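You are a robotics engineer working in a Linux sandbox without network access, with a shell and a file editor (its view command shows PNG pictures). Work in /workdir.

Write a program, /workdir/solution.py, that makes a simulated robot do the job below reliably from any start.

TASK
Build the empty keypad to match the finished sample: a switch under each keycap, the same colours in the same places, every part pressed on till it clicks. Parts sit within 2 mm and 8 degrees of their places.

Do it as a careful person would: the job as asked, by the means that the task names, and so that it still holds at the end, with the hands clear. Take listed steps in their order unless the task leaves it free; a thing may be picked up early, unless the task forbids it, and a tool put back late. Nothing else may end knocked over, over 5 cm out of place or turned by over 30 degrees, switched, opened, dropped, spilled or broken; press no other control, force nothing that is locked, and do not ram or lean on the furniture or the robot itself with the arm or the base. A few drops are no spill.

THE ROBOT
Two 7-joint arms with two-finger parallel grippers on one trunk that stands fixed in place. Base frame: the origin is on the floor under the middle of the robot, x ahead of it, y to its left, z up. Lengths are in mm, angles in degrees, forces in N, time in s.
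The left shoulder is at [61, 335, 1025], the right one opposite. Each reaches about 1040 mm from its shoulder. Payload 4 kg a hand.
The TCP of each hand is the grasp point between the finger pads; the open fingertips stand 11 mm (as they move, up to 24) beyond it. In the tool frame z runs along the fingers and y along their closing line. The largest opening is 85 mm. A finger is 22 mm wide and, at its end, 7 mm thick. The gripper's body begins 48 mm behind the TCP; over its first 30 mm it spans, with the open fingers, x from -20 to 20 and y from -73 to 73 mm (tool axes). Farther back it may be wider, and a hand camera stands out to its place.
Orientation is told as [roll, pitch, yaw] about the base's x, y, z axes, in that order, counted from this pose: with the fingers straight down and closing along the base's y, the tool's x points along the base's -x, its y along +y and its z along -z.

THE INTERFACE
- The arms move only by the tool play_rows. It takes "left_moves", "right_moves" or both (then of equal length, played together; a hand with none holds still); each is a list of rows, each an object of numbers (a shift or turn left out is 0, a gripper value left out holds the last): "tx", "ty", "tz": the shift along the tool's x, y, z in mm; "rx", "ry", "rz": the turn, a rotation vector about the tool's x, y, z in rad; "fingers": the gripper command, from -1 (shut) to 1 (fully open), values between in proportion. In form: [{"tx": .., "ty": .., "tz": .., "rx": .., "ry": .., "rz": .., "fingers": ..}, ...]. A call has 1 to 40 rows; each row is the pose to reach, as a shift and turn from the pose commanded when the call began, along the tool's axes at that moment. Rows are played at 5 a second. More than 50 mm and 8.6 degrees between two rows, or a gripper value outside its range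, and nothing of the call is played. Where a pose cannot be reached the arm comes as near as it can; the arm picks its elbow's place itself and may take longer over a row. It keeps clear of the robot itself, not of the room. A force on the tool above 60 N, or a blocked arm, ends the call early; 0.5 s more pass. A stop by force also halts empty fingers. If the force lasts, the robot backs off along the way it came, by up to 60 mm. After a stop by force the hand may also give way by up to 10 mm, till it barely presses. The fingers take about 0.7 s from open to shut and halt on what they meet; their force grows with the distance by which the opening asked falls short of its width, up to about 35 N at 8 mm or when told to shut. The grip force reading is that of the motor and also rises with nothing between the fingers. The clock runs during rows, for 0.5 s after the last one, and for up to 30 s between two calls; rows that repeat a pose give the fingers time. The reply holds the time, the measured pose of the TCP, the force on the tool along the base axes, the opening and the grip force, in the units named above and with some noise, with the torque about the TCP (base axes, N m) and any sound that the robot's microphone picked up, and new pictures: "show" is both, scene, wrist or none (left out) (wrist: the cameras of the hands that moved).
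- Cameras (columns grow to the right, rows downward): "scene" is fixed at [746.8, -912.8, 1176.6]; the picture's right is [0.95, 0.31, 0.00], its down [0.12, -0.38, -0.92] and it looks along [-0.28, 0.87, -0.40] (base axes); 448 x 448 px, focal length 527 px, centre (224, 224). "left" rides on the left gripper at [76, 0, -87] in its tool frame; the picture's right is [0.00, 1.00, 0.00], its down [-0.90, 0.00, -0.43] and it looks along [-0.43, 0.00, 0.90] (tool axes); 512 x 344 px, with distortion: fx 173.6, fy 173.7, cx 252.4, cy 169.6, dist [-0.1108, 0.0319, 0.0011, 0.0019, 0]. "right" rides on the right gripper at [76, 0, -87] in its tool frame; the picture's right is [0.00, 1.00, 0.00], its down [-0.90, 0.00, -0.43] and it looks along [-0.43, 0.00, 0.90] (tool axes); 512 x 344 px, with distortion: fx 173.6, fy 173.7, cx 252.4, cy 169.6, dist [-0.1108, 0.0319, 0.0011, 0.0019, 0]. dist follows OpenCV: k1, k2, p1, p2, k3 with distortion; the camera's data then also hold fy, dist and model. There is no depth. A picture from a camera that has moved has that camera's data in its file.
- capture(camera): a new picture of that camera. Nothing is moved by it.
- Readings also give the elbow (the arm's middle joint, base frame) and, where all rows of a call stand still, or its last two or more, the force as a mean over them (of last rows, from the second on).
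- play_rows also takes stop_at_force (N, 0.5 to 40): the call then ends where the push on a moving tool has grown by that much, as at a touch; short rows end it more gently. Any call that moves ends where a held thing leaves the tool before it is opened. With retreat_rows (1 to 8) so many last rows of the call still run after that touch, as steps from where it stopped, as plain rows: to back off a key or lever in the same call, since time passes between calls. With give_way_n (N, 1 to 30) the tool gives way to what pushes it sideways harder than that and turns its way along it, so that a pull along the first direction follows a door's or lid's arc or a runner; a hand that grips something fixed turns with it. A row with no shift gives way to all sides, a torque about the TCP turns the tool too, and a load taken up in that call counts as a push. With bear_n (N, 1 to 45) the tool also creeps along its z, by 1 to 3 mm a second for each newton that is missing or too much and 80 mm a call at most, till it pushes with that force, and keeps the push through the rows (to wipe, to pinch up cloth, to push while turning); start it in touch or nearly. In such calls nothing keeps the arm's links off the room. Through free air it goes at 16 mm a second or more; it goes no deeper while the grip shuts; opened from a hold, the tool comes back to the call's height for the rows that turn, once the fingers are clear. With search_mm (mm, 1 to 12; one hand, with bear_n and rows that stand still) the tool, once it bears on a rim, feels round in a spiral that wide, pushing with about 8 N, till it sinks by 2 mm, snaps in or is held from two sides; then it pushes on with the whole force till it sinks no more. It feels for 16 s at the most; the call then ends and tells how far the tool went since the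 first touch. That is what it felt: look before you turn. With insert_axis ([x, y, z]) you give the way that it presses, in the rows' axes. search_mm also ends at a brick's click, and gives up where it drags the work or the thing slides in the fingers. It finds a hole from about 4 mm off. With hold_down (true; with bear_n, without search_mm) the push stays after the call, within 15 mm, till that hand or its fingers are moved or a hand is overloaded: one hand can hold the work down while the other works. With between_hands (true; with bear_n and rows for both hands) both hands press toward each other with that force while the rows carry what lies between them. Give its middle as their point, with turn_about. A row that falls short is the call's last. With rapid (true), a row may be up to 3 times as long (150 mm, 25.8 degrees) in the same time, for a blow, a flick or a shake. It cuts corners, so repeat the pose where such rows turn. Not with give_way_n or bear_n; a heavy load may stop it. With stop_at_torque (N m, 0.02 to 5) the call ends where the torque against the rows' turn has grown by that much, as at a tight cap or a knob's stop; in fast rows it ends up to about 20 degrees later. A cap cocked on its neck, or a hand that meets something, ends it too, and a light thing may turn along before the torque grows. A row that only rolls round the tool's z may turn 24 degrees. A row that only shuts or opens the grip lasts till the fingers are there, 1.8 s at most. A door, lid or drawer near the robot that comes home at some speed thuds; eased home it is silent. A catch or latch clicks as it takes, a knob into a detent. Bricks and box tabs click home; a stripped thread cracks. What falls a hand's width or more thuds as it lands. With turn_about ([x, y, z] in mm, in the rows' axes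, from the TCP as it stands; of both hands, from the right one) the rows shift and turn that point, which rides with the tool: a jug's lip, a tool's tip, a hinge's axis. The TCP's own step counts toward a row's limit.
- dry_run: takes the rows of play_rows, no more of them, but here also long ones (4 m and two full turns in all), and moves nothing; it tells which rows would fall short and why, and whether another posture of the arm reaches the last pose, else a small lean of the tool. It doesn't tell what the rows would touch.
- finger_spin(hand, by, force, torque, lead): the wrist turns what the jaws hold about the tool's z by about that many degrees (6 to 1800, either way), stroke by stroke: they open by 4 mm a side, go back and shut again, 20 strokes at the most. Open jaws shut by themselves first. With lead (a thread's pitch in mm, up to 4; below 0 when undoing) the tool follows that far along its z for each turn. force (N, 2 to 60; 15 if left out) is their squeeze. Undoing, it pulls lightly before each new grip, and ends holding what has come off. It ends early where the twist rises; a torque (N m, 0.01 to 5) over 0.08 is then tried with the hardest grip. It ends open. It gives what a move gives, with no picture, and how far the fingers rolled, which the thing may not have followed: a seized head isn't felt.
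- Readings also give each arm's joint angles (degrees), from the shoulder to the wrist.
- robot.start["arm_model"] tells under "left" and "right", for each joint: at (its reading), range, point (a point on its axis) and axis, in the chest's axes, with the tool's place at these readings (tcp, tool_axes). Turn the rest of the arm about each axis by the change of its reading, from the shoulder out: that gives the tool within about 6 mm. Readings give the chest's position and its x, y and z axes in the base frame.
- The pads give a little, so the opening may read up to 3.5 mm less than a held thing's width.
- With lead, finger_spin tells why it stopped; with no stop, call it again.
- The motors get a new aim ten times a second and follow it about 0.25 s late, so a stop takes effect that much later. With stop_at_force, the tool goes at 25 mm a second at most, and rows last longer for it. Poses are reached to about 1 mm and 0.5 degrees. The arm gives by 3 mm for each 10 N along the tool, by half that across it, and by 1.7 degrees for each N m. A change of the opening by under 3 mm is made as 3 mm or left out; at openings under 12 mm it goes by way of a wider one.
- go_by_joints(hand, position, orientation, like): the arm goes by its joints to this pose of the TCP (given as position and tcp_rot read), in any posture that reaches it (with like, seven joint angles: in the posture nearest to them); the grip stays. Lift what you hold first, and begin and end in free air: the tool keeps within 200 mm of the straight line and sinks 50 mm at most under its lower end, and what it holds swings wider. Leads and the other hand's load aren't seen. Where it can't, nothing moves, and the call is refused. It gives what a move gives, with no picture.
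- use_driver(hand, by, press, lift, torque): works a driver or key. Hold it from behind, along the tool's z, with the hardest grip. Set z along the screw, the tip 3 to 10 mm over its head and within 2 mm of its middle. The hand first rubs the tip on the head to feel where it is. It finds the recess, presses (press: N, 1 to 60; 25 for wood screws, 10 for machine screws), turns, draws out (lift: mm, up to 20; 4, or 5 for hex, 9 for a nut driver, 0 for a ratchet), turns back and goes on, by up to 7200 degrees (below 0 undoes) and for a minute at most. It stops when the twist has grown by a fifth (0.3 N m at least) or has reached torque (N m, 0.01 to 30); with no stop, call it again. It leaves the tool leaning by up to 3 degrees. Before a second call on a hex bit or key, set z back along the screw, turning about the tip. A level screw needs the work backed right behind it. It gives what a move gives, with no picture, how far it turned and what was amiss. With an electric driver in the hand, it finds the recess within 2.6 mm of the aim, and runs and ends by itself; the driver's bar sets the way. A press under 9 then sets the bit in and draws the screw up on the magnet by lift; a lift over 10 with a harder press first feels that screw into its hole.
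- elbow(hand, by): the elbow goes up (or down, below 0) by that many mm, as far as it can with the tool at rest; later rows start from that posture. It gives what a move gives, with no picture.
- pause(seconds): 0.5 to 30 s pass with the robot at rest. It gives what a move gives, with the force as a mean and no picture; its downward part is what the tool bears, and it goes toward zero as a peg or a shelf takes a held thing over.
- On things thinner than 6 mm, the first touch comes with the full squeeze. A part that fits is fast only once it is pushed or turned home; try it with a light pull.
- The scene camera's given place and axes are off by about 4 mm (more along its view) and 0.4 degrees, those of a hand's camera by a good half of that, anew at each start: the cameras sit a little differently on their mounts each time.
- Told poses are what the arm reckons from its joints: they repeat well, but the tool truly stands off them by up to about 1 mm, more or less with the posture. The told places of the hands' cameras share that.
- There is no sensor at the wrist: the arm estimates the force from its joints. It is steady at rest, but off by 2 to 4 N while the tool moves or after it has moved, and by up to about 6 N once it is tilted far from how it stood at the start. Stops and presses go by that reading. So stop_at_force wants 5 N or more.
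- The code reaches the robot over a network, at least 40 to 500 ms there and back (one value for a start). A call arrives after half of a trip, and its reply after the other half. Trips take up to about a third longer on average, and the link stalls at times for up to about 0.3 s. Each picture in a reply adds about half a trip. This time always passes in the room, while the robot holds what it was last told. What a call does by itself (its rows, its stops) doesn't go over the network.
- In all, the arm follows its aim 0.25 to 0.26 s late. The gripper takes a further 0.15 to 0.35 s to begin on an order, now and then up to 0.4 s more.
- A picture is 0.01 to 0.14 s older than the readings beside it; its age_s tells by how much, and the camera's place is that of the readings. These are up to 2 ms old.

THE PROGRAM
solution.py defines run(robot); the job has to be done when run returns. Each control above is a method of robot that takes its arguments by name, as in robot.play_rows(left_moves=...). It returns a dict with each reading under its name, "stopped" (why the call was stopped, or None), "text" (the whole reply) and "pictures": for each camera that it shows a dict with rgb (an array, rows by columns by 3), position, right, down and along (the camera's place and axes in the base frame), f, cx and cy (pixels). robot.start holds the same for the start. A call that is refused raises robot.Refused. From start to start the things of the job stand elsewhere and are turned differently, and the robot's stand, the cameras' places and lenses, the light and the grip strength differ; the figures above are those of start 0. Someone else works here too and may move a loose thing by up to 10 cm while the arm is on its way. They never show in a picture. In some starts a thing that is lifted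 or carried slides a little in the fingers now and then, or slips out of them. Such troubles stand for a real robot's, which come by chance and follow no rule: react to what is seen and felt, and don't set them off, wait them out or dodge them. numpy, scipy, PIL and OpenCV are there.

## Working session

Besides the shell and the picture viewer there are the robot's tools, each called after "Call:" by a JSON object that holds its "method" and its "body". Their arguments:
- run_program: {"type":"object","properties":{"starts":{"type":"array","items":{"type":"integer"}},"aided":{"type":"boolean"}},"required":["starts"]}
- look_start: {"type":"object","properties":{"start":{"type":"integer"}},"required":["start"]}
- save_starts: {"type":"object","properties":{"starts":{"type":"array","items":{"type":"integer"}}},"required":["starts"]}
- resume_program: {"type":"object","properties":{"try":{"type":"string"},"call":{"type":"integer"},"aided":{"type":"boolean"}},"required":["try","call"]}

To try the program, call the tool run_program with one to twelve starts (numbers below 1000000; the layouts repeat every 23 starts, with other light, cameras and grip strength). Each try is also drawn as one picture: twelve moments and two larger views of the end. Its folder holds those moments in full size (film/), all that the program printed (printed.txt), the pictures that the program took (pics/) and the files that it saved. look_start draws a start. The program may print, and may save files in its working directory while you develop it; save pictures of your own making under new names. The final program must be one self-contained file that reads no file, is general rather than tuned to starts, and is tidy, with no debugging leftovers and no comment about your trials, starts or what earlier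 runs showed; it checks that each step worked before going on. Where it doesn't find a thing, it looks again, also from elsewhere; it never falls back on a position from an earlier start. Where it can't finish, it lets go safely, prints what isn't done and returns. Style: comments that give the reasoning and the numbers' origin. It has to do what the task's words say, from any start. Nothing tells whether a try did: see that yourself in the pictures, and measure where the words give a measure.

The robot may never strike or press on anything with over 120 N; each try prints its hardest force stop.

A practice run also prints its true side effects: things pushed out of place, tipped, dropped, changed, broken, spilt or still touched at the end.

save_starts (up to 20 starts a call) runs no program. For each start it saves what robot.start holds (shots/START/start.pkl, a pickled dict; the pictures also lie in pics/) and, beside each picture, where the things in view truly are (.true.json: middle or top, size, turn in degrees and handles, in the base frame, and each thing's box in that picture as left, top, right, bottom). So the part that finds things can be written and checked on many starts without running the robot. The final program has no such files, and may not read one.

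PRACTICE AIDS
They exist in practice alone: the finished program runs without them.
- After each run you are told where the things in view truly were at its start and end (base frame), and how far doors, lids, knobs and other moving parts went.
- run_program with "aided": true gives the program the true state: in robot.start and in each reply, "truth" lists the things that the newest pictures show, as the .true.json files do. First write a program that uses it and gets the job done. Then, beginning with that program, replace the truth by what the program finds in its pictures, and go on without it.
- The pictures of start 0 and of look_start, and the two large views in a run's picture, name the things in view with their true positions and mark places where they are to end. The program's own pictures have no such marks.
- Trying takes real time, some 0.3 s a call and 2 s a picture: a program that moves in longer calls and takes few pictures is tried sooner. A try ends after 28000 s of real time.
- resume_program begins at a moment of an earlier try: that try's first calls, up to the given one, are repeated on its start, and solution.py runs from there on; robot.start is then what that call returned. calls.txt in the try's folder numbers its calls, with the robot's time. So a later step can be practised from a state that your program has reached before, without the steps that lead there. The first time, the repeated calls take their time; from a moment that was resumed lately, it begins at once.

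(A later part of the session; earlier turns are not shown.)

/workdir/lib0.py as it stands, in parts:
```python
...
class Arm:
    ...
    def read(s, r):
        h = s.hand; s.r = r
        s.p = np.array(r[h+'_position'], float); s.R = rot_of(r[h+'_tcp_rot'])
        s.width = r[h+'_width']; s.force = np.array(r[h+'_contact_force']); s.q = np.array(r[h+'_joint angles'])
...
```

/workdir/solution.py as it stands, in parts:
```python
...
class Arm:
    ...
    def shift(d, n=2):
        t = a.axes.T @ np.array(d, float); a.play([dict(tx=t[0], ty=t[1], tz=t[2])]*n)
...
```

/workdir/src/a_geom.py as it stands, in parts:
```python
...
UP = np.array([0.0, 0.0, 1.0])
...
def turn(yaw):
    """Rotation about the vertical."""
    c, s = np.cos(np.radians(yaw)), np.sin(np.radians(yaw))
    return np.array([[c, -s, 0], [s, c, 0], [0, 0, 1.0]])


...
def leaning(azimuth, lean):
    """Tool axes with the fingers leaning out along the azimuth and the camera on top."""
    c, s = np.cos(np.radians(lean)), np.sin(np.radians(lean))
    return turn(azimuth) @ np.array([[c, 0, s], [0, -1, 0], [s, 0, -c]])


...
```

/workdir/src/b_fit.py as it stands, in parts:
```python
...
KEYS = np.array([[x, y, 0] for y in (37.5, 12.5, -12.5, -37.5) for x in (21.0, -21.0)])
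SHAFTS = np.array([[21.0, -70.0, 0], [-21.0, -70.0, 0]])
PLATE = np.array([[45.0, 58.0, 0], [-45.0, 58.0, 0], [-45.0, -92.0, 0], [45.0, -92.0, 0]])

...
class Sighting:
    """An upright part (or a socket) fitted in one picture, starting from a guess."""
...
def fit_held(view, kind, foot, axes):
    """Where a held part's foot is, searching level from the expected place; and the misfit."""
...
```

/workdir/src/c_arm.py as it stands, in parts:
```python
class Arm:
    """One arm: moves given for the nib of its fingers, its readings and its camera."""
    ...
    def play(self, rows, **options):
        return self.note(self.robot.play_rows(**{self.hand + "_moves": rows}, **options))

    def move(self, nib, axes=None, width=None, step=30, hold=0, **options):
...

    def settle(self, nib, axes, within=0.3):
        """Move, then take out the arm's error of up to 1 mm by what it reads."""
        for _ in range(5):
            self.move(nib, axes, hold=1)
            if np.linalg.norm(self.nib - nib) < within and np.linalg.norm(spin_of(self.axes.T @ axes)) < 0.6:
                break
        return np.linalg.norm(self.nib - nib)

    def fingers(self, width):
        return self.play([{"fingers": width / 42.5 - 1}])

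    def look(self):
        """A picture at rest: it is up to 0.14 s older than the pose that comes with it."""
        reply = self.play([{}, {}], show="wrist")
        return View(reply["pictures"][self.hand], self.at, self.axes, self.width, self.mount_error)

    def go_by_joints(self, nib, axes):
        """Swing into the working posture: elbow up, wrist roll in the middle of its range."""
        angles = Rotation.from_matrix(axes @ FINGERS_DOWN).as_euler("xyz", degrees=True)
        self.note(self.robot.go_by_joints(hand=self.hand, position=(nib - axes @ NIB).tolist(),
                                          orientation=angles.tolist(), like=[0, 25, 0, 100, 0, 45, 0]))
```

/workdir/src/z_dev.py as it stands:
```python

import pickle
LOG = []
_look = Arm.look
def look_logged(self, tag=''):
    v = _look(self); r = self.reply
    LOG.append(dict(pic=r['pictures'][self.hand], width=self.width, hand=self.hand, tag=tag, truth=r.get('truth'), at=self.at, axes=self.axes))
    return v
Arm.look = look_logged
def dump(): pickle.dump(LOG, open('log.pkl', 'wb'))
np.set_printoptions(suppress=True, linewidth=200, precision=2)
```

View /workdir/v/a.png

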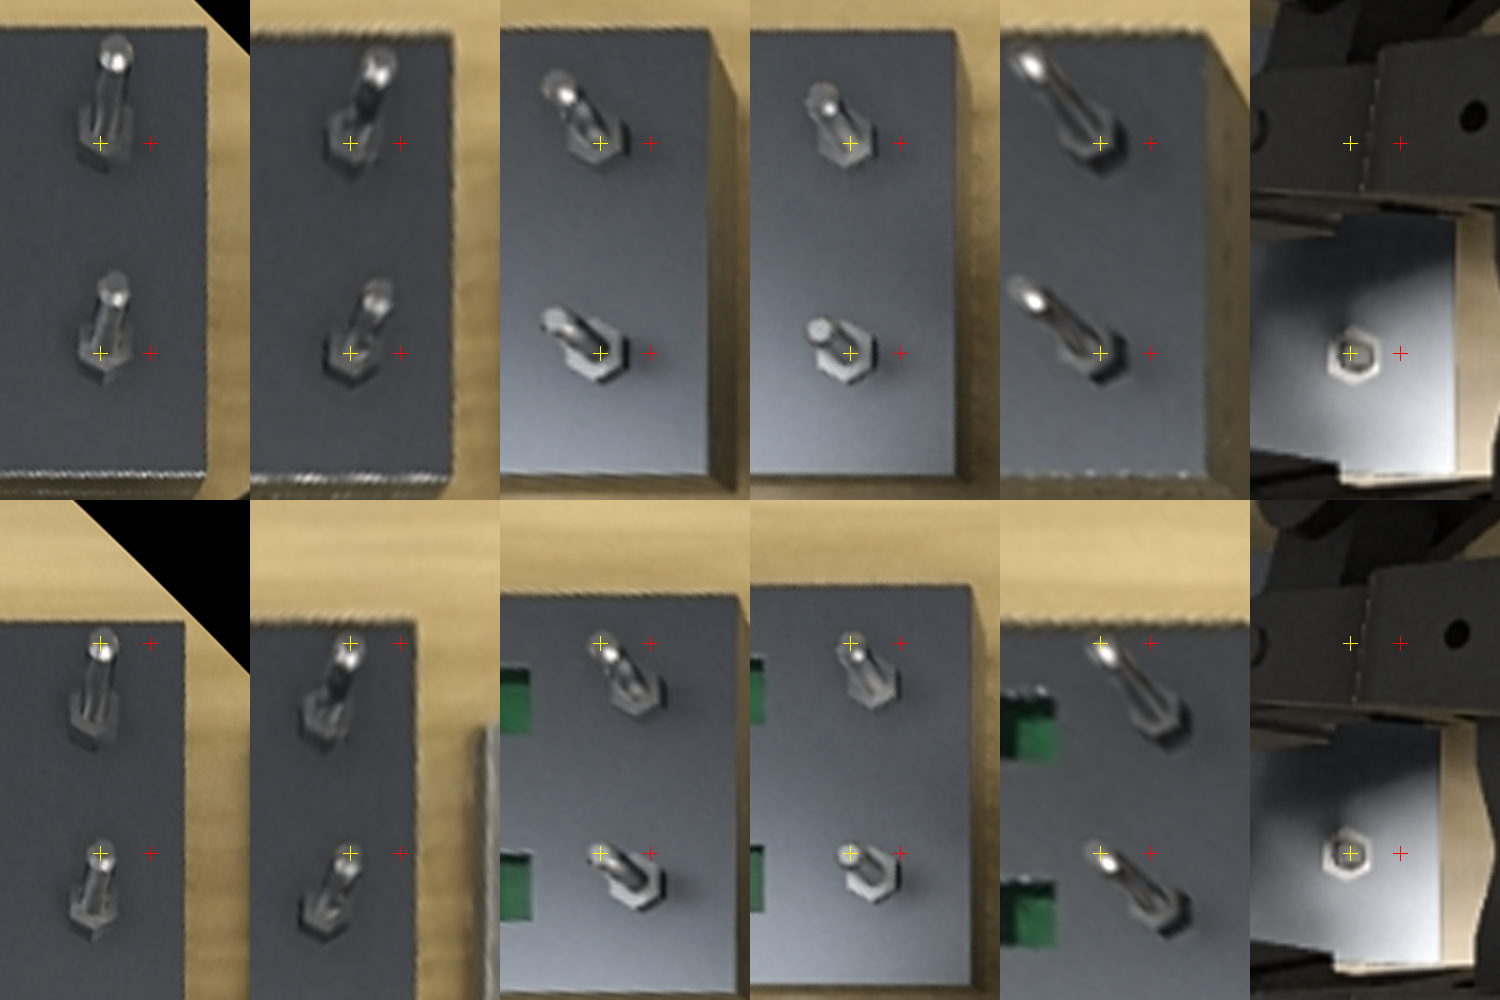

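```bash
cd /workdir; python3 - <<'EOF'
s=open('src/c_arm.py').read()
old=s[s.index("    def settle("):s.index("    def fingers(")]
new='''    def shift(self, *offsets, **options):
        """Rows that shift the commanded pose by these offsets in the base frame."""
        return self.play([dict(zip(("tx", "ty", "tz"), (self.axes.T @ offset).tolist())) for offset in offsets],
                         **options)

    def settle(self, nib, within=0.25):
        """Bring the nib exactly over a point nearby.

        The arm ignores changes of under 1 mm, so each correction rides on a short hop."""
        for attempt in range(5):
            miss = nib - self.nib
            if attempt and np.hypot(*miss[:2]) < within:
                break
            self.shift(miss + 4 * UP, miss, miss)

'''
s=s.replace(old,new); open('src/c_arm.py','w').write(s)
s=open('src/b_fit.py').read()
s=s.replace("[[45.0, 58.0, 0], [-45.0, 58.0, 0], [-45.0, -92.0, 0], [45.0, -92.0, 0]]","[[44.5, 58.5, 0], [-44.5, 58.5, 0], [-44.5, -91.5, 0], [44.5, -91.5, 0]]"); open('src/b_fit.py','w').write(s)
EOF
cat > main.py <<'EOF'
out = open('exp.txt', 'w')
def P(*x): print(*x, file=out, flush=True)
def tr(a, name):
    T = a.reply['truth']; T = T['things'] if isinstance(T, dict) else T
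    T = [t for t in T if name in t['name']]
    if T:
        t = min(T, key=lambda t: np.linalg.norm(np.array(t['centre'][:2])-a.nib[:2])); P('   truth', t['centre'], t['yaw'], t['tilt'], t['foot_top_z'])
def run(robot):
    a = Arm(robot, 'right'); b = Arm(robot, 'left'); a.mount_error = np.array([0.67,2.37,3.27,-0.31,-0.13,0.41])
    b.move([450, 380, 1000])
    a.go_by_joints(np.array([480, -400.0, 950]), leaning(0, 15))
    R = leaning(90, 45)
    a.move([650, -100, 850], R, width=45)
    pad = np.array([700.3, -44, 768])
    for n in ([679, -81.5, 800], [679, -125, 800], [700, -125, 800]):
        a.move(n, R); v = a.look('pad')
        G = [Sighting(v, 'socket', pad+k, (0,), 3) for k in KEYS]
        P('pad', [(g.foot-pad-k)[:2] for g, k in zip(G, KEYS) if g.misfit < 0.4])
        if n[1] == -125 and n[0] == 679: pad = pad + np.mean([(g.foot-pad-k) for g, k in zip(G, KEYS)][4:], 0)
    P('pad', pad)
    for kind, name, at, az, gh, site, top in [('switch', 'switch', (567,-84), 75, 6.5, KEYS[7], 0), ('cap', 'purple', (581,-234), 27, 2.5, KEYS[7], 10.5), ('knob', 'zz', (543,-43), 75, 7, SHAFTS[1], 15)]:
        Q = leaning(az, 45); foot = np.array([*at, 750.])
        a.move([*a.nib[:2], 815]); a.move([*at, 815], Q, width=45); a.move(foot+30*UP, Q); v = a.look('hover')
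        g = Sighting(v, kind, foot, (az,)); P(kind, g.foot, g.yaw, g.misfit)
        Q = leaning(g.yaw if kind != 'knob' else az, 45)
        a.move(g.foot+(gh+12)*UP, Q, width=30); a.move(g.foot+gh*UP, Q, step=5); a.fingers(0); h = a.nib[2]-750; P('grip', a.nib-g.foot, a.width)
        a.move([*a.nib[:2], 805]); a.move([630, -60, 805], R); v = a.look('held')
        f, m = fit_held(v, kind, a.nib-h*UP, turn(90)); off = f-a.nib; P('held', off, m)
        S = pad+site
        for d in [(0,0),(0.5,0),(1,0),(1.5,0),(2.2,0),(-0.5,0),(-1,0),(-1.5,0),(0,.5),(0,1),(0,1.5),(0,-.5),(0,-1),(0,-1.5),(0,0)]:
            T = S+(top+3)*UP-off+[*d, 0]
            if a.nib[0] < 640: a.move([*T[:2], 805], R)
            a.move(T, R); a.settle(T); e0 = a.nib-T
            a.shift(*[-k*2.0*UP for k in range(1, 15)], stop_at_force=5)
            P(' d', d, 'miss', e0[:2], 'foot', a.nib+off-S, 'F', a.force, a.heard, a.width)
            if d != (0,0) or 'last' not in locals() or last != kind: a.shift(*[k*3*UP for k in range(1, 7)])
            last = kind
        for i in range(16):
            a.shift(-2.5*UP, -2.5*UP); P('  press', a.nib+off-S, a.force, a.heard)
            if 'snap' in a.heard or a.force[2] > 46: break
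        a.shift(-2.5*UP, -2.5*UP); P('  more', a.nib+off-S, a.force, a.heard)
        for j in range(i+2): a.shift(2.5*UP, 2.5*UP); P('  back', a.nib+off-S, a.force, a.heard)
        a.fingers(a.width+7); a.move(a.nib+25*UP, R, width=40); v = a.look('after'); tr(a, name)
        g = Sighting(v, kind, S+{'switch': -5, 'cap': 8.2, 'knob': 3}[kind]*UP, (0,)); P('after', g.foot-S, g.yaw, g.misfit)
    dump()
EOF
cat > mk.sh <<'EOF'
cd /workdir; cat src/a_geom.py src/b_fit.py src/b_find.py src/c_arm.py src/z_dev.py main.py > solution.py; python3 -m py_compile solution.py
EOF
sh mk.sh
```

```text
(no output)
```

Call:
{"method": "run_program", "body": {"starts": [0], "aided": true}}

```text
start 0: the program ran to its end; ended at 631 s after 412 calls; force stops 0; side effects: none; picture: runs/009_start0/film.png
truly, at the start (base frame, mm): key switch middle [663.0, 186.0, 758.0], turned 126.0 degrees; key switch middle [625.0, 62.0, 758.0], turned -24.0 degrees; key switch middle [604.0, 228.0, 758.0], turned -166.0 degrees; key switch middle [567.0, -84.0, 758.0], turned 75.0 degrees; key switch middle [738.0, 256.0, 758.0], turned 34.0 degrees; key switch middle [726.0, 128.0, 758.0], turned -101.0 degrees; key switch middle [679.0, 103.0, 758.0], turned 58.0 degrees; key switch middle [669.0, 241.0, 758.0], turned -128.0 degrees; green keycap middle [534.0, -291.0, 756.0], turned 92.0 degrees; white keycap middle [536.0, -133.0, 756.0], turned -171.0 degrees; red keycap middle [516.0, -86.0, 756.0], turned -87.0 degrees; blue keycap middle [592.0, -124.0, 756.0], turned -180.0 degrees; orange keycap middle [712.0, -430.0, 756.0], turned -83.0 degrees; purple keycap middle [581.0, -234.0, 756.0], turned 27.0 degrees; yellow keycap middle [565.0, 74.0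, 756.0], turned -60.0 degrees; black keycap middle [562.0, -359.0, 756.0], turned -24.0 degrees
truly, at the end (base frame, mm): key switch middle [663.0, 186.0, 758.0], turned 126.0 degrees; key switch middle [625.0, 62.0, 758.0], turned -24.0 degrees; key switch middle [604.0, 228.0, 758.0], turned -166.0 degrees; key switch middle [679.0, -82.0, 771.0], turned 90.0 degrees; key switch middle [738.0, 256.0, 758.0], turned 34.0 degrees; key switch middle [726.0, 128.0, 758.0], turned -101.0 degrees; key switch middle [679.0, 103.0, 758.0], turned 58.0 degrees; key switch middle [669.0, 241.0, 758.0], turned -128.0 degrees; green keycap middle [534.0, -291.0, 756.0], turned 92.0 degrees; white keycap middle [536.0, -133.0, 756.0], turned -171.0 degrees; red keycap middle [516.0, -86.0, 756.0], turned -87.0 degrees; blue keycap middle [592.0, -124.0, 756.0], turned -180.0 degrees; orange keycap middle [712.0, -430.0, 756.0], turned -83.0 degrees; purple keycap middle [679.0, -81.0, 780.0], turned 90.0 degrees; yellow keycap middle [565.0, 74.0, 756.0], turned -60.0 degrees; black keycap middle [562.0, -359.0, 756.0], turned -24.0 degrees
```

```bash
cd /workdir; cat $(ls -d runs/*_start0 | tail -1)/exp.txt | sed 's/array//g' | tr -s ' '
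```

```text
pad [([-0.14, 0.69]), ([-0.31, 0.7 ]), ([-0.26, 0.59]), ([-0.45, 0.4 ]), ([-0.43, 0.26]), ([-0.77, 0.15])]
pad [([0.26, 1.06]), ([0.05, 0.71]), ([0.18, 0.92]), ([-0.13, 0.68]), ([0.12, 0.73]), ([-0.1 , 0.67]), ([-0.02, 0.47]), ([-0.25, 0.48])]
pad [([0.1 , 0.26]), ([ 0.16, -0.11]), ([0.06, 0.22]), ([ 0.06, -0.18]), ([-0.06, 0.02]), ([-0.04, -0.19]), ([-0.1 , -0.23]), ([-0.11, -0.33])]
pad [700.23 -43.41 768. ]
switch [566.5 -84.21 750. ] 74.34183254294669 0.09980551490893916
grip [0.1 0.28 6.45] 15.4
held [ 0.52 -0.27 -6.45] 0.18776602427917535
 d (0, 0) miss [ 0.58 -0.58] foot [ 0.1 -0.48 -1.63] F [-0.8 1.6 -0.6] 15.4
 d (0.5, 0) miss [-0.52 0.12] foot [ 0.08 0.12 -2.13] F [-2.7 -1. -0.7] 15.4
 d (1, 0) miss [0.02 0.22] foot [ 0.9 0.12 -0.93] F [-0.3 -0.5 1.2] 15.4
 d (1.5, 0) miss [0.03 0.19] foot [ 2.08 0.24 -0.26] F [-0.7 0.1 1. ] 15.4
 d (2.2, 0) miss [-0.1 -0.16] foot [ 2.3 -0.06 -0.26] F [-0.1 1.1 0.3] 15.4
 d (-0.5, 0) miss [-0.17 0.15] foot [ 0.13 -0.05 -4.28] F [-1.2 0.1 0.7] 15.4
 d (-1, 0) miss [-0.01 -0.01] foot [-0.61 0.09 -4.08] F [0.3 0. 0.6] 15.4
 d (-1.5, 0) miss [0.9 0.24] foot [-0.5 0.14 -1.66] F [ 1. -0.2 -1. ] 15.4
 d (0, 0.5) miss [-0.05 0.17] foot [ 0.15 0.22 -1.63] F [0.3 1.1 0.2] 15.4
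 d (0, 1) miss [-0.05 0.17] foot [ 0.05 1.02 -0.93] F [-0.6 0.8 -0.3] 15.4
 d (0, 1.5) miss [0.53 0.17] foot [ 0.93 1.22 -0.33] F [-0.7 1.1 0.8] 15.4
 d (0, -0.5) miss [-0.28 -0.4 ] foot [ 0.02 -0.3 -4.28] F [-1.1 0.6 0.8] 15.4
 d (0, -1) miss [ 0.29 -0.86] foot [ 0.49 -1.16 -0.96] F [-1. 1. 0.1] 15.4
 d (0, -1.5) miss [0.1 0.42] foot [-0.02 -0.78 -1.53] F [0.6 1.5 1.3] 15.4
 d (0, 0) miss [ 0.6 -0.38] foot [ 0.1 -0.58 -1.63] F [-0.5 0. 0.1] 15.4
 press [ 0.31 -0.33 -1.42] [-1.8 -0.6 4.1] 
 press [ 0.35 -0.29 -1.5 ] [-2.7 -1.1 6.6] 
 press [ 0.37 -0.29 -1.5 ] [-4.1 -1.8 11. ] 
 press [ 0.3 -0.35 -1.58] [-5.4 -2.7 14. ] 
 press [-0.01 -0.65 -5.98] [-3.8 -3.6 12. ] heard: snap
 more [ 0.03 -0.61 -6.07] [-4.2 -3.8 14.2] 
 back [ 0.03 -0.65 -5.98] [-3.3 -3.5 11.5] 
 back [-0.11 -0.55 -5.98] [-2.3 -2.7 8.6] 
 back [-0.09 -0.49 -6. ] [-0.5 -2. 3.9] 
 back [-0.08 -0.53 -5.92] [ 0.6 -0.9 1.7] 
 back [-0.65 -0.18 -5.63] [ 1.3 -1. -4. ] 
 back [-0.17 -0.2 -3.18] [ 1.3 -1.5 -6. ] 
 truth [678.0, -81.0, 771.0] 90.0 0 [763.0, 779.0]
after [-1.09 -0.51 -5. ] 0.5296455175294028 0.11603362243563745
cap [ 580.95 -233.65 750. ] 27.52470922091547 0.19171310682162374
grip [ 0.39 -0.47 3.02] 17.6
held [ 0.18 -0.04 -3.02] 0.15071415131979315
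 d (0, 0) miss [-0.04 0.95] foot [-0.08 0.55 8.3 ] F [-0.6 0.6 -0.8] 17.6
 d (0.5, 0) miss [-0.22 -0.05] foot [ 0.44 -0.15 8.8 ] F [-2.6 0.5 -0.2] 17.6
 d (1, 0) miss [-0.03 -0.04] foot [ 0.97 -0.24 9.37] F [-1.6 -0.7 0. ] 17.6
 d (1.5, 0) miss [0.02 0.01] foot [ 1.32 0.11 10.08] F [-0.3 0. 1.1] 17.6
 d (2.2, 0) miss [-0.07 -0.03] foot [ 1.93 -0.58 9.95] F [-0.1 -0.6 -0.1] 17.6
 d (-0.5, 0) miss [0.06 0.01] foot [-0.38 -0.29 8.08] F [ 0.3 -1. -0.5] 17.6
 d (-1, 0) miss [ 0.09 -0.06] foot [-1.01 -0.36 6.23] F [ 0.4 -0.4 -1.3] 17.6
 d (-1.5, 0) miss [-0.35 -0.49] foot [-1.45 -0.19 6.09] F [-0.9 -1.1 0.3] 17.6
 d (0, 0.5) miss [-0.05 0.02] foot [-0.25 0.52 8.45] F [-0.4 -0.5 -0.3] 17.6
 d (0, 1) miss [-0.09 0.03] foot [-0.09 0.63 8.23] F [-0.9 -1.7 0.5] 17.6
 d (0, 1.5) miss [-0.02 0.02] foot [0.29 1.32 8.55] F [-1.2 1. 0.1] 17.6
 d (0, -0.5) miss [-0.02 0.12] foot [-0.15 -0.78 8.05] F [-1.2 2.4 -0.1] 17.6
 d (0, -1) miss [0.05 0.03] foot [-0.19 -0.57 8.03] F [-1.8 -1.2 -0.8] 17.6
 d (0, -1.5) miss [-0.18 0.02] foot [ 0. -0.98 8.05] F [-1.3 1. -1.5] 17.6
 d (0, 0) miss [ 0.08 -0.18] foot [ 0.08 -0.28 8.35] F [ 0.3 0.1 -0.7] 17.6
 press [ 0.18 -0.14 8.47] [-0.7 -0.4 1.8] 
 press [ 0.16 -0.09 8.38] [-2.4 -1. 5.9] 
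 press [-0.01 -0.01 8.22] [-4.1 -2.3 10.5] 
 press [-0.21 0.13 7.93] [-5. -2.9 13.4] 
 press [-0.31 0.13 5.23] [-4. -3.1 12.8] 
 press [-0.29 0.08 5.25] [-5.2 -3.9 16.7] 
 press [-0.2 0.12 5.16] [-6.1 -4.2 19.5] 
 press [-0.18 0.26 5.08] [-7.5 -5.3 23.7] 
 press [-0.18 0.4 4.79] [-8.5 -5.7 26.3] 
 press [-0.17 0.55 3.71] [-7.9 -5.9 27.6] 
 press [ 0.05 1.69 -1.87] [-7.2 -5.3 23.5] 
 press [ 0.01 1.69 -1.87] [-9.6 -6.4 27.9] 
 press [ 0.07 1.73 -1.86] [-8.6 -5.8 30. ] 
 press [ 0.15 1.87 -1.94] [-11.6 -7.4 34.6] 
 press [ 0.22 1.96 -2.11] [-10.9 -7.1 37.1] 
 press [ 0.1 2.14 -3.08] [-11. -5.3 38. ] 
 more [ 0.13 2.09 -3.06] [-12.4 -6.3 42.1] 
 back [ 0.23 2.04 -3.08] [-11.6 -5.7 39.4] 
 back [ 0.19 2.1 -3.09] [-10. -4.8 35.5] 
 back [ 0.19 2.06 -3.11] [-9. -5.3 32.5] 
 back [ 0.1 2.12 -3.02] [-7.5 -4.3 28.1] 
 back [ 0.1 2.07 -3.04] [-6.6 -3.9 25.4] 
 back [ 0.12 2.03 -3.06] [-5.1 -3. 21.2] 
 back [ 0.14 1.99 -2.97] [-4.3 -2.3 18.1] 
 back [ 0.15 1.9 -3.01] [-2.8 -1.6 14. ] 
 back [ 0.18 1.86 -2.92] [-1.8 -0.9 10.9] 
 back [ 0.24 1.82 -2.84] [-2.9 -1.4 8.9] 
 back [ 0.08 1.53 -2.77] [0.3 0.1 4.1] 
 back [ 0.03 1.49 -2.68] [-0.5 -0.2 1.6] 
 back [-0.04 0.51 -2.12] [-0.9 0.4 -2.1] 
 back [0.2 0.51 0.68] [ 0.6 0. -0.9] 
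 back [-0.1 0.61 3.08] [-0.1 0.1 -0.2] 
 back [-0.2 0.61 5.48] [-1.3 -0.1 0.6] 
 back [0. 0.41 8.58] [-0.6 -0.8 -1.5] 
 truth [679.0, -81.0, 780.0] 89.0 0 [775.0, 786.0]
after [-0.28 -0.29 8.2 ] -0.6691960869765836 0.3460811464179283
knob [542.58 -43.1 750. ] 77.07347090211903 0.2810059128971344
grip [ 0.64 -0.3 7.76] 20.8
held [-0.04 0.09 -7.76] 0.333914432101845
 d (0, 0) miss [0.03 0.56] foot [ 0.43 0.46 14.82] F [-1. 0.5 -1.1] 20.8
 d (0.5, 0) miss [-0.38 -0.36] foot [ 0.42 -0.36 14.85] F [-0.8 -0.1 0.5] 20.8
 d (1, 0) miss [-0.48 0.14] foot [ 1.02 -0.26 14.85] F [-1.5 -0.2 0.6] 20.8
 d (1.5, 0) miss [-0.18 -0.04] foot [ 1.32 -0.44 14.92] F [-1.6 0.9 -1.1] 20.8
 d (2.2, 0) miss [-0.08 -0.02] foot [ 2.36 0.08 15.06] F [ 0.7 -1.3 1.6] 20.8
 d (-0.5, 0) miss [-0.35 0.44] foot [-0.31 0.24 14.95] F [0.4 0. 0.2] 20.8
 d (-1, 0) miss [ 0.14 -0.12] foot [-0.94 -0.56 13.75] F [-2.7 0. -0.3] 20.8
 d (-1.5, 0) miss [-0.09 -0.02] foot [-1.29 -0.06 13.95] F [-0.7 0.1 0.7] 20.8
 d (0, 0.5) miss [-0.11 0.04] foot [-0.21 0.34 14.95] F [ 0.5 0.4 -1.4] 20.8
 d (0, 1) miss [ 0.03 -0.17] foot [ 0.43 0.83 14.68] F [ 0.1 -0.4 -2.2] 20.8
 d (0, 1.5) miss [-0.06 0.16] foot [-0.16 1.86 14.92] F [ 0. -1.5 0.9] 20.8
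 d (0, -0.5) miss [-0.16 0.08] foot [-0.26 -0.52 14.26] F [-1. 1.5 -1.3] 20.8
 d (0, -1) miss [-0.15 -0.06] foot [-0.49 -0.96 13.85] F [-0.8 0.6 -0.1] 20.8
 d (0, -1.5) miss [-0.06 -0.12] foot [-0.36 -0.72 14.36] F [-0.2 0.9 0.6] 20.8
 d (0, 0) miss [-0.57 -0.2 ] foot [-0.47 -0.2 13.83] F [-0.9 -0.1 -0.7] 20.8
 press [-0.32 -0.06 14.15] [-1.7 -0.6 3.7] 
 press [-0.32 -0.02 14.06] [-2.7 -0.9 6.7] 
 press [-0.34 -0.07 14.08] [-4. -1.8 11. ] 
 press [-0.87 -0.42 3.46] [1.4 1.8 0.3] 
 press [-0.66 -0.4 3.43] [0.1 1.6 2.3] 
 press [-0.64 -0.46 3.45] [-1.3 0.7 6.6] 
 press [-0.64 -0.42 3.46] [-2.6 0.1 9.6] 
 press [-0.21 -0.77 2.78] [-3.6 -2.1 13.1] 
 press [-0.31 -0.77 2.58] [-4.7 -2.5 15.6] 
 press [-0.27 -0.73 2.29] [-6.3 -3.3 19.9] 
 press [ 0.05 -0.13 -0.61] [-3.7 -2.6 18.6] 
 press [ 0.15 0.47 -3.51] [-4.5 -1.5 18. ] 
 press [ 0.28 0.31 -4.19] [-4.9 -1.8 20.9] 
 press [ 0.08 0.35 -5.08] [-5.6 -2.4 22.7] 
 press [ 0.38 0.9 -6.36] [-5.9 -2.8 26.1] 
 press [ 0.34 0.74 -7.14] [-7.2 -3.1 26.9] 
 more [ 0.1 0.94 -7.84] [-7.7 -2.9 29.8] 
 back [ 0.1 0.94 -7.84] [-6.6 -2.3 26.4] 
 back [ 0.11 0.94 -7.84] [-4.9 -1.6 22.2] 
 back [ 0.07 0.9 -7.86] [-3.4 -0.5 18.2] 
 back [ 0.09 0.95 -7.88] [-2.4 -1.2 14.9] 
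 back [ 0.09 0.91 -7.89] [-1.8 0. 12.3] 
 back [ 0.09 0.87 -7.81] [0.2 1.3 7.2] 
 back [ 0.1 0.88 -7.84] [1.1 1.8 4.4] 
 back [-0.26 0.34 -7.85] [2.1 1.6 0.9] 
 back [-0.49 0.06 -7.28] [ 1.8 1. -0.9] 
 back [-0.35 0.16 -4.28] [ 0.1 0.5 -0.3] 
 back [-0.45 0.16 -1.28] [ 0. -0.1 -2.1] 
 back [-0.79 0.06 0.92] [ 0.1 -1.2 -0.7] 
 back [-0.99 0.26 3.52] [ 0.8 0.3 -2. ] 
 back [-0.79 0.46 5.92] [-0.3 -0.4 -2.2] 
 back [-0.99 0.46 8.42] [-1.8 -1.2 -1.3] 
 back [-0.75 0.16 11.42] [-0.3 -0.1 -2.2] 
 back [-0.79 0.16 13.62] [ 0.3 -0.7 -4.1] 
after [-0.1 -1.27 3. ] 3.0718697120765768 0.42037236286856117
```

```bash
cd /workdir; ls; wc -l src/*.py main.py; cat mk.sh; cat src/a_geom.py src/c_arm.py src/z_dev.py
```

```text
__pycache__
dev.py
fit0.py
g.npy
lib0.py
main.py
mk.sh
pics
runs
shots
solution.py
src
start0
t_dim.py
t_h.py
t_kin.py
t_m.py
t_mask.py
t_mos.py
t_pad.py
t_pad2.py
util.py
v
  125 src/a_geom.py
   65 src/b_find.py
  177 src/b_fit.py
   86 src/c_arm.py
   11 src/z_dev.py
   45 main.py
  509 total
cd /workdir; cat src/a_geom.py src/b_fit.py src/b_find.py src/c_arm.py src/z_dev.py main.py > solution.py; python3 -m py_compile solution.py
import cv2
import numpy as np
from scipy.optimize import least_squares, linear_sum_assignment
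from scipy.spatial.transform import Rotation
from scipy.special import ndtr

UP = np.array([0.0, 0.0, 1.0])
FINGERS_DOWN = np.diag([-1.0, 1.0, -1.0])       # tool axes at roll = pitch = yaw = 0
CAMERA_AT = np.array([76.05, 0.1, -87.1])       # nominal mount of a hand camera, tool frame
CAMERA_AXES = np.array([[0, 1, 0], [-0.9028, 0, -0.43], [-0.43, 0, 0.9028]]).T


def turn(yaw):
    """Rotation about the vertical."""
    c, s = np.cos(np.radians(yaw)), np.sin(np.radians(yaw))
    return np.array([[c, -s, 0], [s, c, 0], [0, 0, 1.0]])


def spin(vector):
    """Rotation by a rotation vector given in degrees."""
    return cv2.Rodrigues(np.radians(np.asarray(vector, float)))[0]


def spin_of(rotation):
    return np.degrees(Rotation.from_matrix(rotation).as_rotvec())


def wrap(angle, period=360):
    return (angle + period / 2) % period - period / 2


def leaning(azimuth, lean):
    """Tool axes with the fingers leaning out along the azimuth and the camera on top."""
    c, s = np.cos(np.radians(lean)), np.sin(np.radians(lean))
    return turn(azimuth) @ np.array([[c, 0, s], [0, -1, 0], [s, 0, -c]])


def fingertip(width):
    """How far the tips stand beyond the TCP: 11 mm when open, 23.5 mm when shut (57 mm links)."""
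    return 23.5 - 57 + np.sqrt(57 ** 2 - (width / 2 - 6) ** 2)


# The lowest corner of the leaning pads (22 mm wide), midway between them. Parts are gripped
# there, so all targets of the hand are given for this point.
NIB = np.array([-11.0, 0.0, 23.5])


def gripper_blocks(width):
    """The gripper as convex blocks of 8 corners each, in the tool frame."""
    h, tip = width / 2, fingertip(width)

    def block(near, far):
        # near, far: (z, half size in x, inner y, outer y) of the block's two end faces
        return [[sx * x, y, z] for z, x, y0, y1 in (near, far) for sx in (-1, 1) for y in (y0, y1)]

    side = np.array([
        block((tip, 11, h, h + 7), (tip - 38, 11, h, h + 7)),                       # pad
        block((tip - 15, 9, h + 6, h + 15), (tip - 46, 14, h + 3, h + 23)),         # its carrier
        block((tip - 41, 19.5, h + 3, h + 21), (-82, 19.5, 5, 24)),                 # inner link
        block((tip - 49, 11, h + 20, h + 42), (-78, 20, 45, 73))], float)           # outer link
    body = np.array([block((-56, 20, -22, 22), (-78, 38, -40, 40)),
                     block((-78, 38, -40, 40), (-200, 46, -46, 46))], float)
    return np.concatenate([side, side * [1, -1, 1], body])


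class View:
    """A hand camera's picture, with the pose of the tool that took it."""

    def __init__(self, picture, tool_at, tool_axes, width, mount_error):
        self.rgb = np.asarray(picture["rgb"], np.float32)
        self.tool_at, self.tool_axes, self.width = tool_at, tool_axes, width
        self.focal = np.array([picture["f"], picture.get("fy", picture["f"])])
        self.centre = np.array([picture["cx"], picture["cy"]]) - 0.5   # pixel i spans i to i + 1
        self.dist = np.array(picture.get("dist", np.zeros(5)), float)
        self.told_at = np.array(picture["position"], float)
        self.told_axes = Rotation.from_matrix(np.column_stack(
            [picture["right"], picture["down"], picture["along"]])).as_matrix()
        self.correct(mount_error)

    def correct(self, mount_error):
        """Apply the mount's error: shift (mm) and turn (degrees) in the camera's own axes."""
        self.at = self.told_at + self.told_axes @ mount_error[:3]
        self.axes = self.told_axes @ spin(mount_error[3:])
        self._clear = None

    def project(self, points):
        q = (np.asarray(points, float) - self.at) @ self.axes
        depth = np.maximum(q[..., 2], 1e-3)
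        x, y = q[..., 0] / depth, q[..., 1] / depth
        k1, k2, p1, p2, k3 = self.dist
        r2 = np.minimum(x * x + y * y, 9)       # the lens model holds only inside the picture
        g = 1 + r2 * (k1 + r2 * (k2 + r2 * k3))
        return np.stack([x * g + 2 * p1 * x * y + p2 * (r2 + 2 * x * x),
                         y * g + p1 * (r2 + 2 * y * y) + 2 * p2 * x * y], -1) * self.focal + self.centre

    def on_level(self, pixels, z):
        """The points at height z that these pixels show."""
        lens = np.array([[self.focal[0], 0, self.centre[0]], [0, self.focal[1], self.centre[1]], [0, 0, 1]])
        flat = cv2.undistortPointsIter(np.asarray(pixels, float).reshape(-1, 1, 2), lens, self.dist, None, None,
                                       (cv2.TERM_CRITERIA_COUNT, 30, 0))[:, 0]
        rays = np.column_stack([flat, np.ones(len(flat))]) @ self.axes.T
        return self.at + rays * ((z - self.at[2]) / rays[:, 2:])

    def slant(self, point):
        """Angle between the vertical and the line of sight to a point."""
        offset = self.at - point
        return np.degrees(np.arctan2(np.hypot(*offset[:2]), offset[2]))

    def from_tool(self, points):
        return self.tool_at + np.asarray(points) @ self.tool_axes.T

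    def clear(self):
        """Mask of the pixels that the gripper doesn't cover."""
        if self._clear is None:
            covered = np.zeros(self.rgb.shape[:2], np.uint8)
            share = np.linspace(0, 1, 5)[:, None, None]
            for block in gripper_blocks(self.width)[:-1]:
                # In short slices, as the lens bends long edges.
                rings = self.project(self.from_tool(block[:4] + share * (block[4:] - block[:4])))
                for a, b in zip(rings, rings[1:]):
                    hull = cv2.convexHull(np.round(np.vstack([a, b]).clip(-2000, 2000)).astype(np.int32))
                    cv2.fillConvexPoly(covered, hull, 1)
            covered[275:] = 1                   # the palm fills the picture's lower edge
            self._clear = cv2.dilate(covered, np.ones((3, 3), np.uint8)) == 0
        return self._clear


class Arm:
    """One arm: moves given for the nib of its fingers, its readings and its camera."""

    def __init__(self, robot, hand):
        self.robot, self.hand = robot, hand
        self.side = 1 if hand == "left" else -1
        self.mount_error = np.zeros(6)
        model = robot.start["arm_model"][hand]
        joints = np.array(model["point"])
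        self.shoulder = np.array(robot.start["chest position"]) + [*joints[0, :2], joints[1, 2]]
        self.hand_length = np.linalg.norm(joints[5] - model["tcp"])
        self.note(robot.start)

    def note(self, reply):
        self.at = np.array(reply[self.hand + "_position"], float)
        self.axes = Rotation.from_euler("xyz", reply[self.hand + "_tcp_rot"], degrees=True).as_matrix() @ FINGERS_DOWN
        self.nib = self.at + self.axes @ NIB
        self.width = reply[self.hand + "_width"]
        self.force = np.array(reply[self.hand + "_contact_force"], float)
        self.stopped = reply["stopped"]
        self.heard = " ".join(line for line in reply["text"].splitlines() if line.startswith("heard"))
        self.reply = reply
        return reply

    def stretch(self, nib, axes):
        """Distance from shoulder to wrist in this pose."""
        return np.linalg.norm(nib - axes @ (NIB + [0, 0, self.hand_length]) - self.shoulder)

    def rows_to(self, nib, axes, step):
        """Rows that take the nib along a straight line while the tool turns evenly."""
        swing = spin_of(self.axes.T @ axes)
        count = int(max(1, np.linalg.norm(nib - self.nib) / step + 0.99, np.linalg.norm(swing) / 6 + 0.99))
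        shares = np.arange(1, count + 1) / count
        if count > 2:                           # half steps at both ends start and stop it softly
            shares = np.r_[(np.arange(count) + 0.5) / count, 1]
        rows = []
        for share in shares:
            at = self.nib + share * (nib - self.nib) - self.axes @ spin(share * swing) @ NIB
            values = np.r_[self.axes.T @ (at - self.at), np.radians(share * swing)]
            rows.append(dict(zip(("tx", "ty", "tz", "rx", "ry", "rz"), values.tolist())))
        return rows

    def play(self, rows, **options):
        return self.note(self.robot.play_rows(**{self.hand + "_moves": rows}, **options))

    def move(self, nib, axes=None, width=None, step=30, hold=0, **options):
        nib, axes = np.asarray(nib, float), self.axes if axes is None else axes
        rows = self.rows_to(nib, axes, step)
        while len(rows) + hold > 40:            # a call takes 40 rows at most
            self.play(rows[:20])
            rows = self.rows_to(nib, axes, step)
        rows += rows[-1:] * hold
        if width is not None:
            rows = [dict(row, fingers=width / 42.5 - 1) for row in rows]
        return self.play(rows, **options)

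    def shift(self, *offsets, **options):
        """Rows that shift the commanded pose by these offsets in the base frame."""
        return self.play([dict(zip(("tx", "ty", "tz"), (self.axes.T @ offset).tolist())) for offset in offsets],
                         **options)

    def settle(self, nib, within=0.25):
        """Bring the nib exactly over a point nearby.

        The arm ignores changes of under 1 mm, so each correction rides on a short hop."""
        for attempt in range(5):
            miss = nib - self.nib
            if attempt and np.hypot(*miss[:2]) < within:
                break
            self.shift(miss + 4 * UP, miss, miss)

    def fingers(self, width):
        return self.play([{"fingers": width / 42.5 - 1}])

    def look(self):
        """A picture at rest: it is up to 0.14 s older than the pose that comes with it."""
        reply = self.play([{}, {}], show="wrist")
        return View(reply["pictures"][self.hand], self.at, self.axes, self.width, self.mount_error)

    def go_by_joints(self, nib, axes):
        """Swing into the working posture: elbow up, wrist roll in the middle of its range."""
        angles = Rotation.from_matrix(axes @ FINGERS_DOWN).as_euler("xyz", degrees=True)
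        self.note(self.robot.go_by_joints(hand=self.hand, position=(nib - axes @ NIB).tolist(),
                                          orientation=angles.tolist(), like=[0, 25, 0, 100, 0, 45, 0]))

import pickle
LOG = []
_look = Arm.look
def look_logged(self, tag=''):
    v = _look(self); r = self.reply
    LOG.append(dict(pic=r['pictures'][self.hand], width=self.width, hand=self.hand, tag=tag, truth=r.get('truth'), at=self.at, axes=self.axes))
    return v
Arm.look = look_logged
def dump(): pickle.dump(LOG, open('log.pkl', 'wb'))
np.set_printoptions(suppress=True, linewidth=200, precision=2)
```

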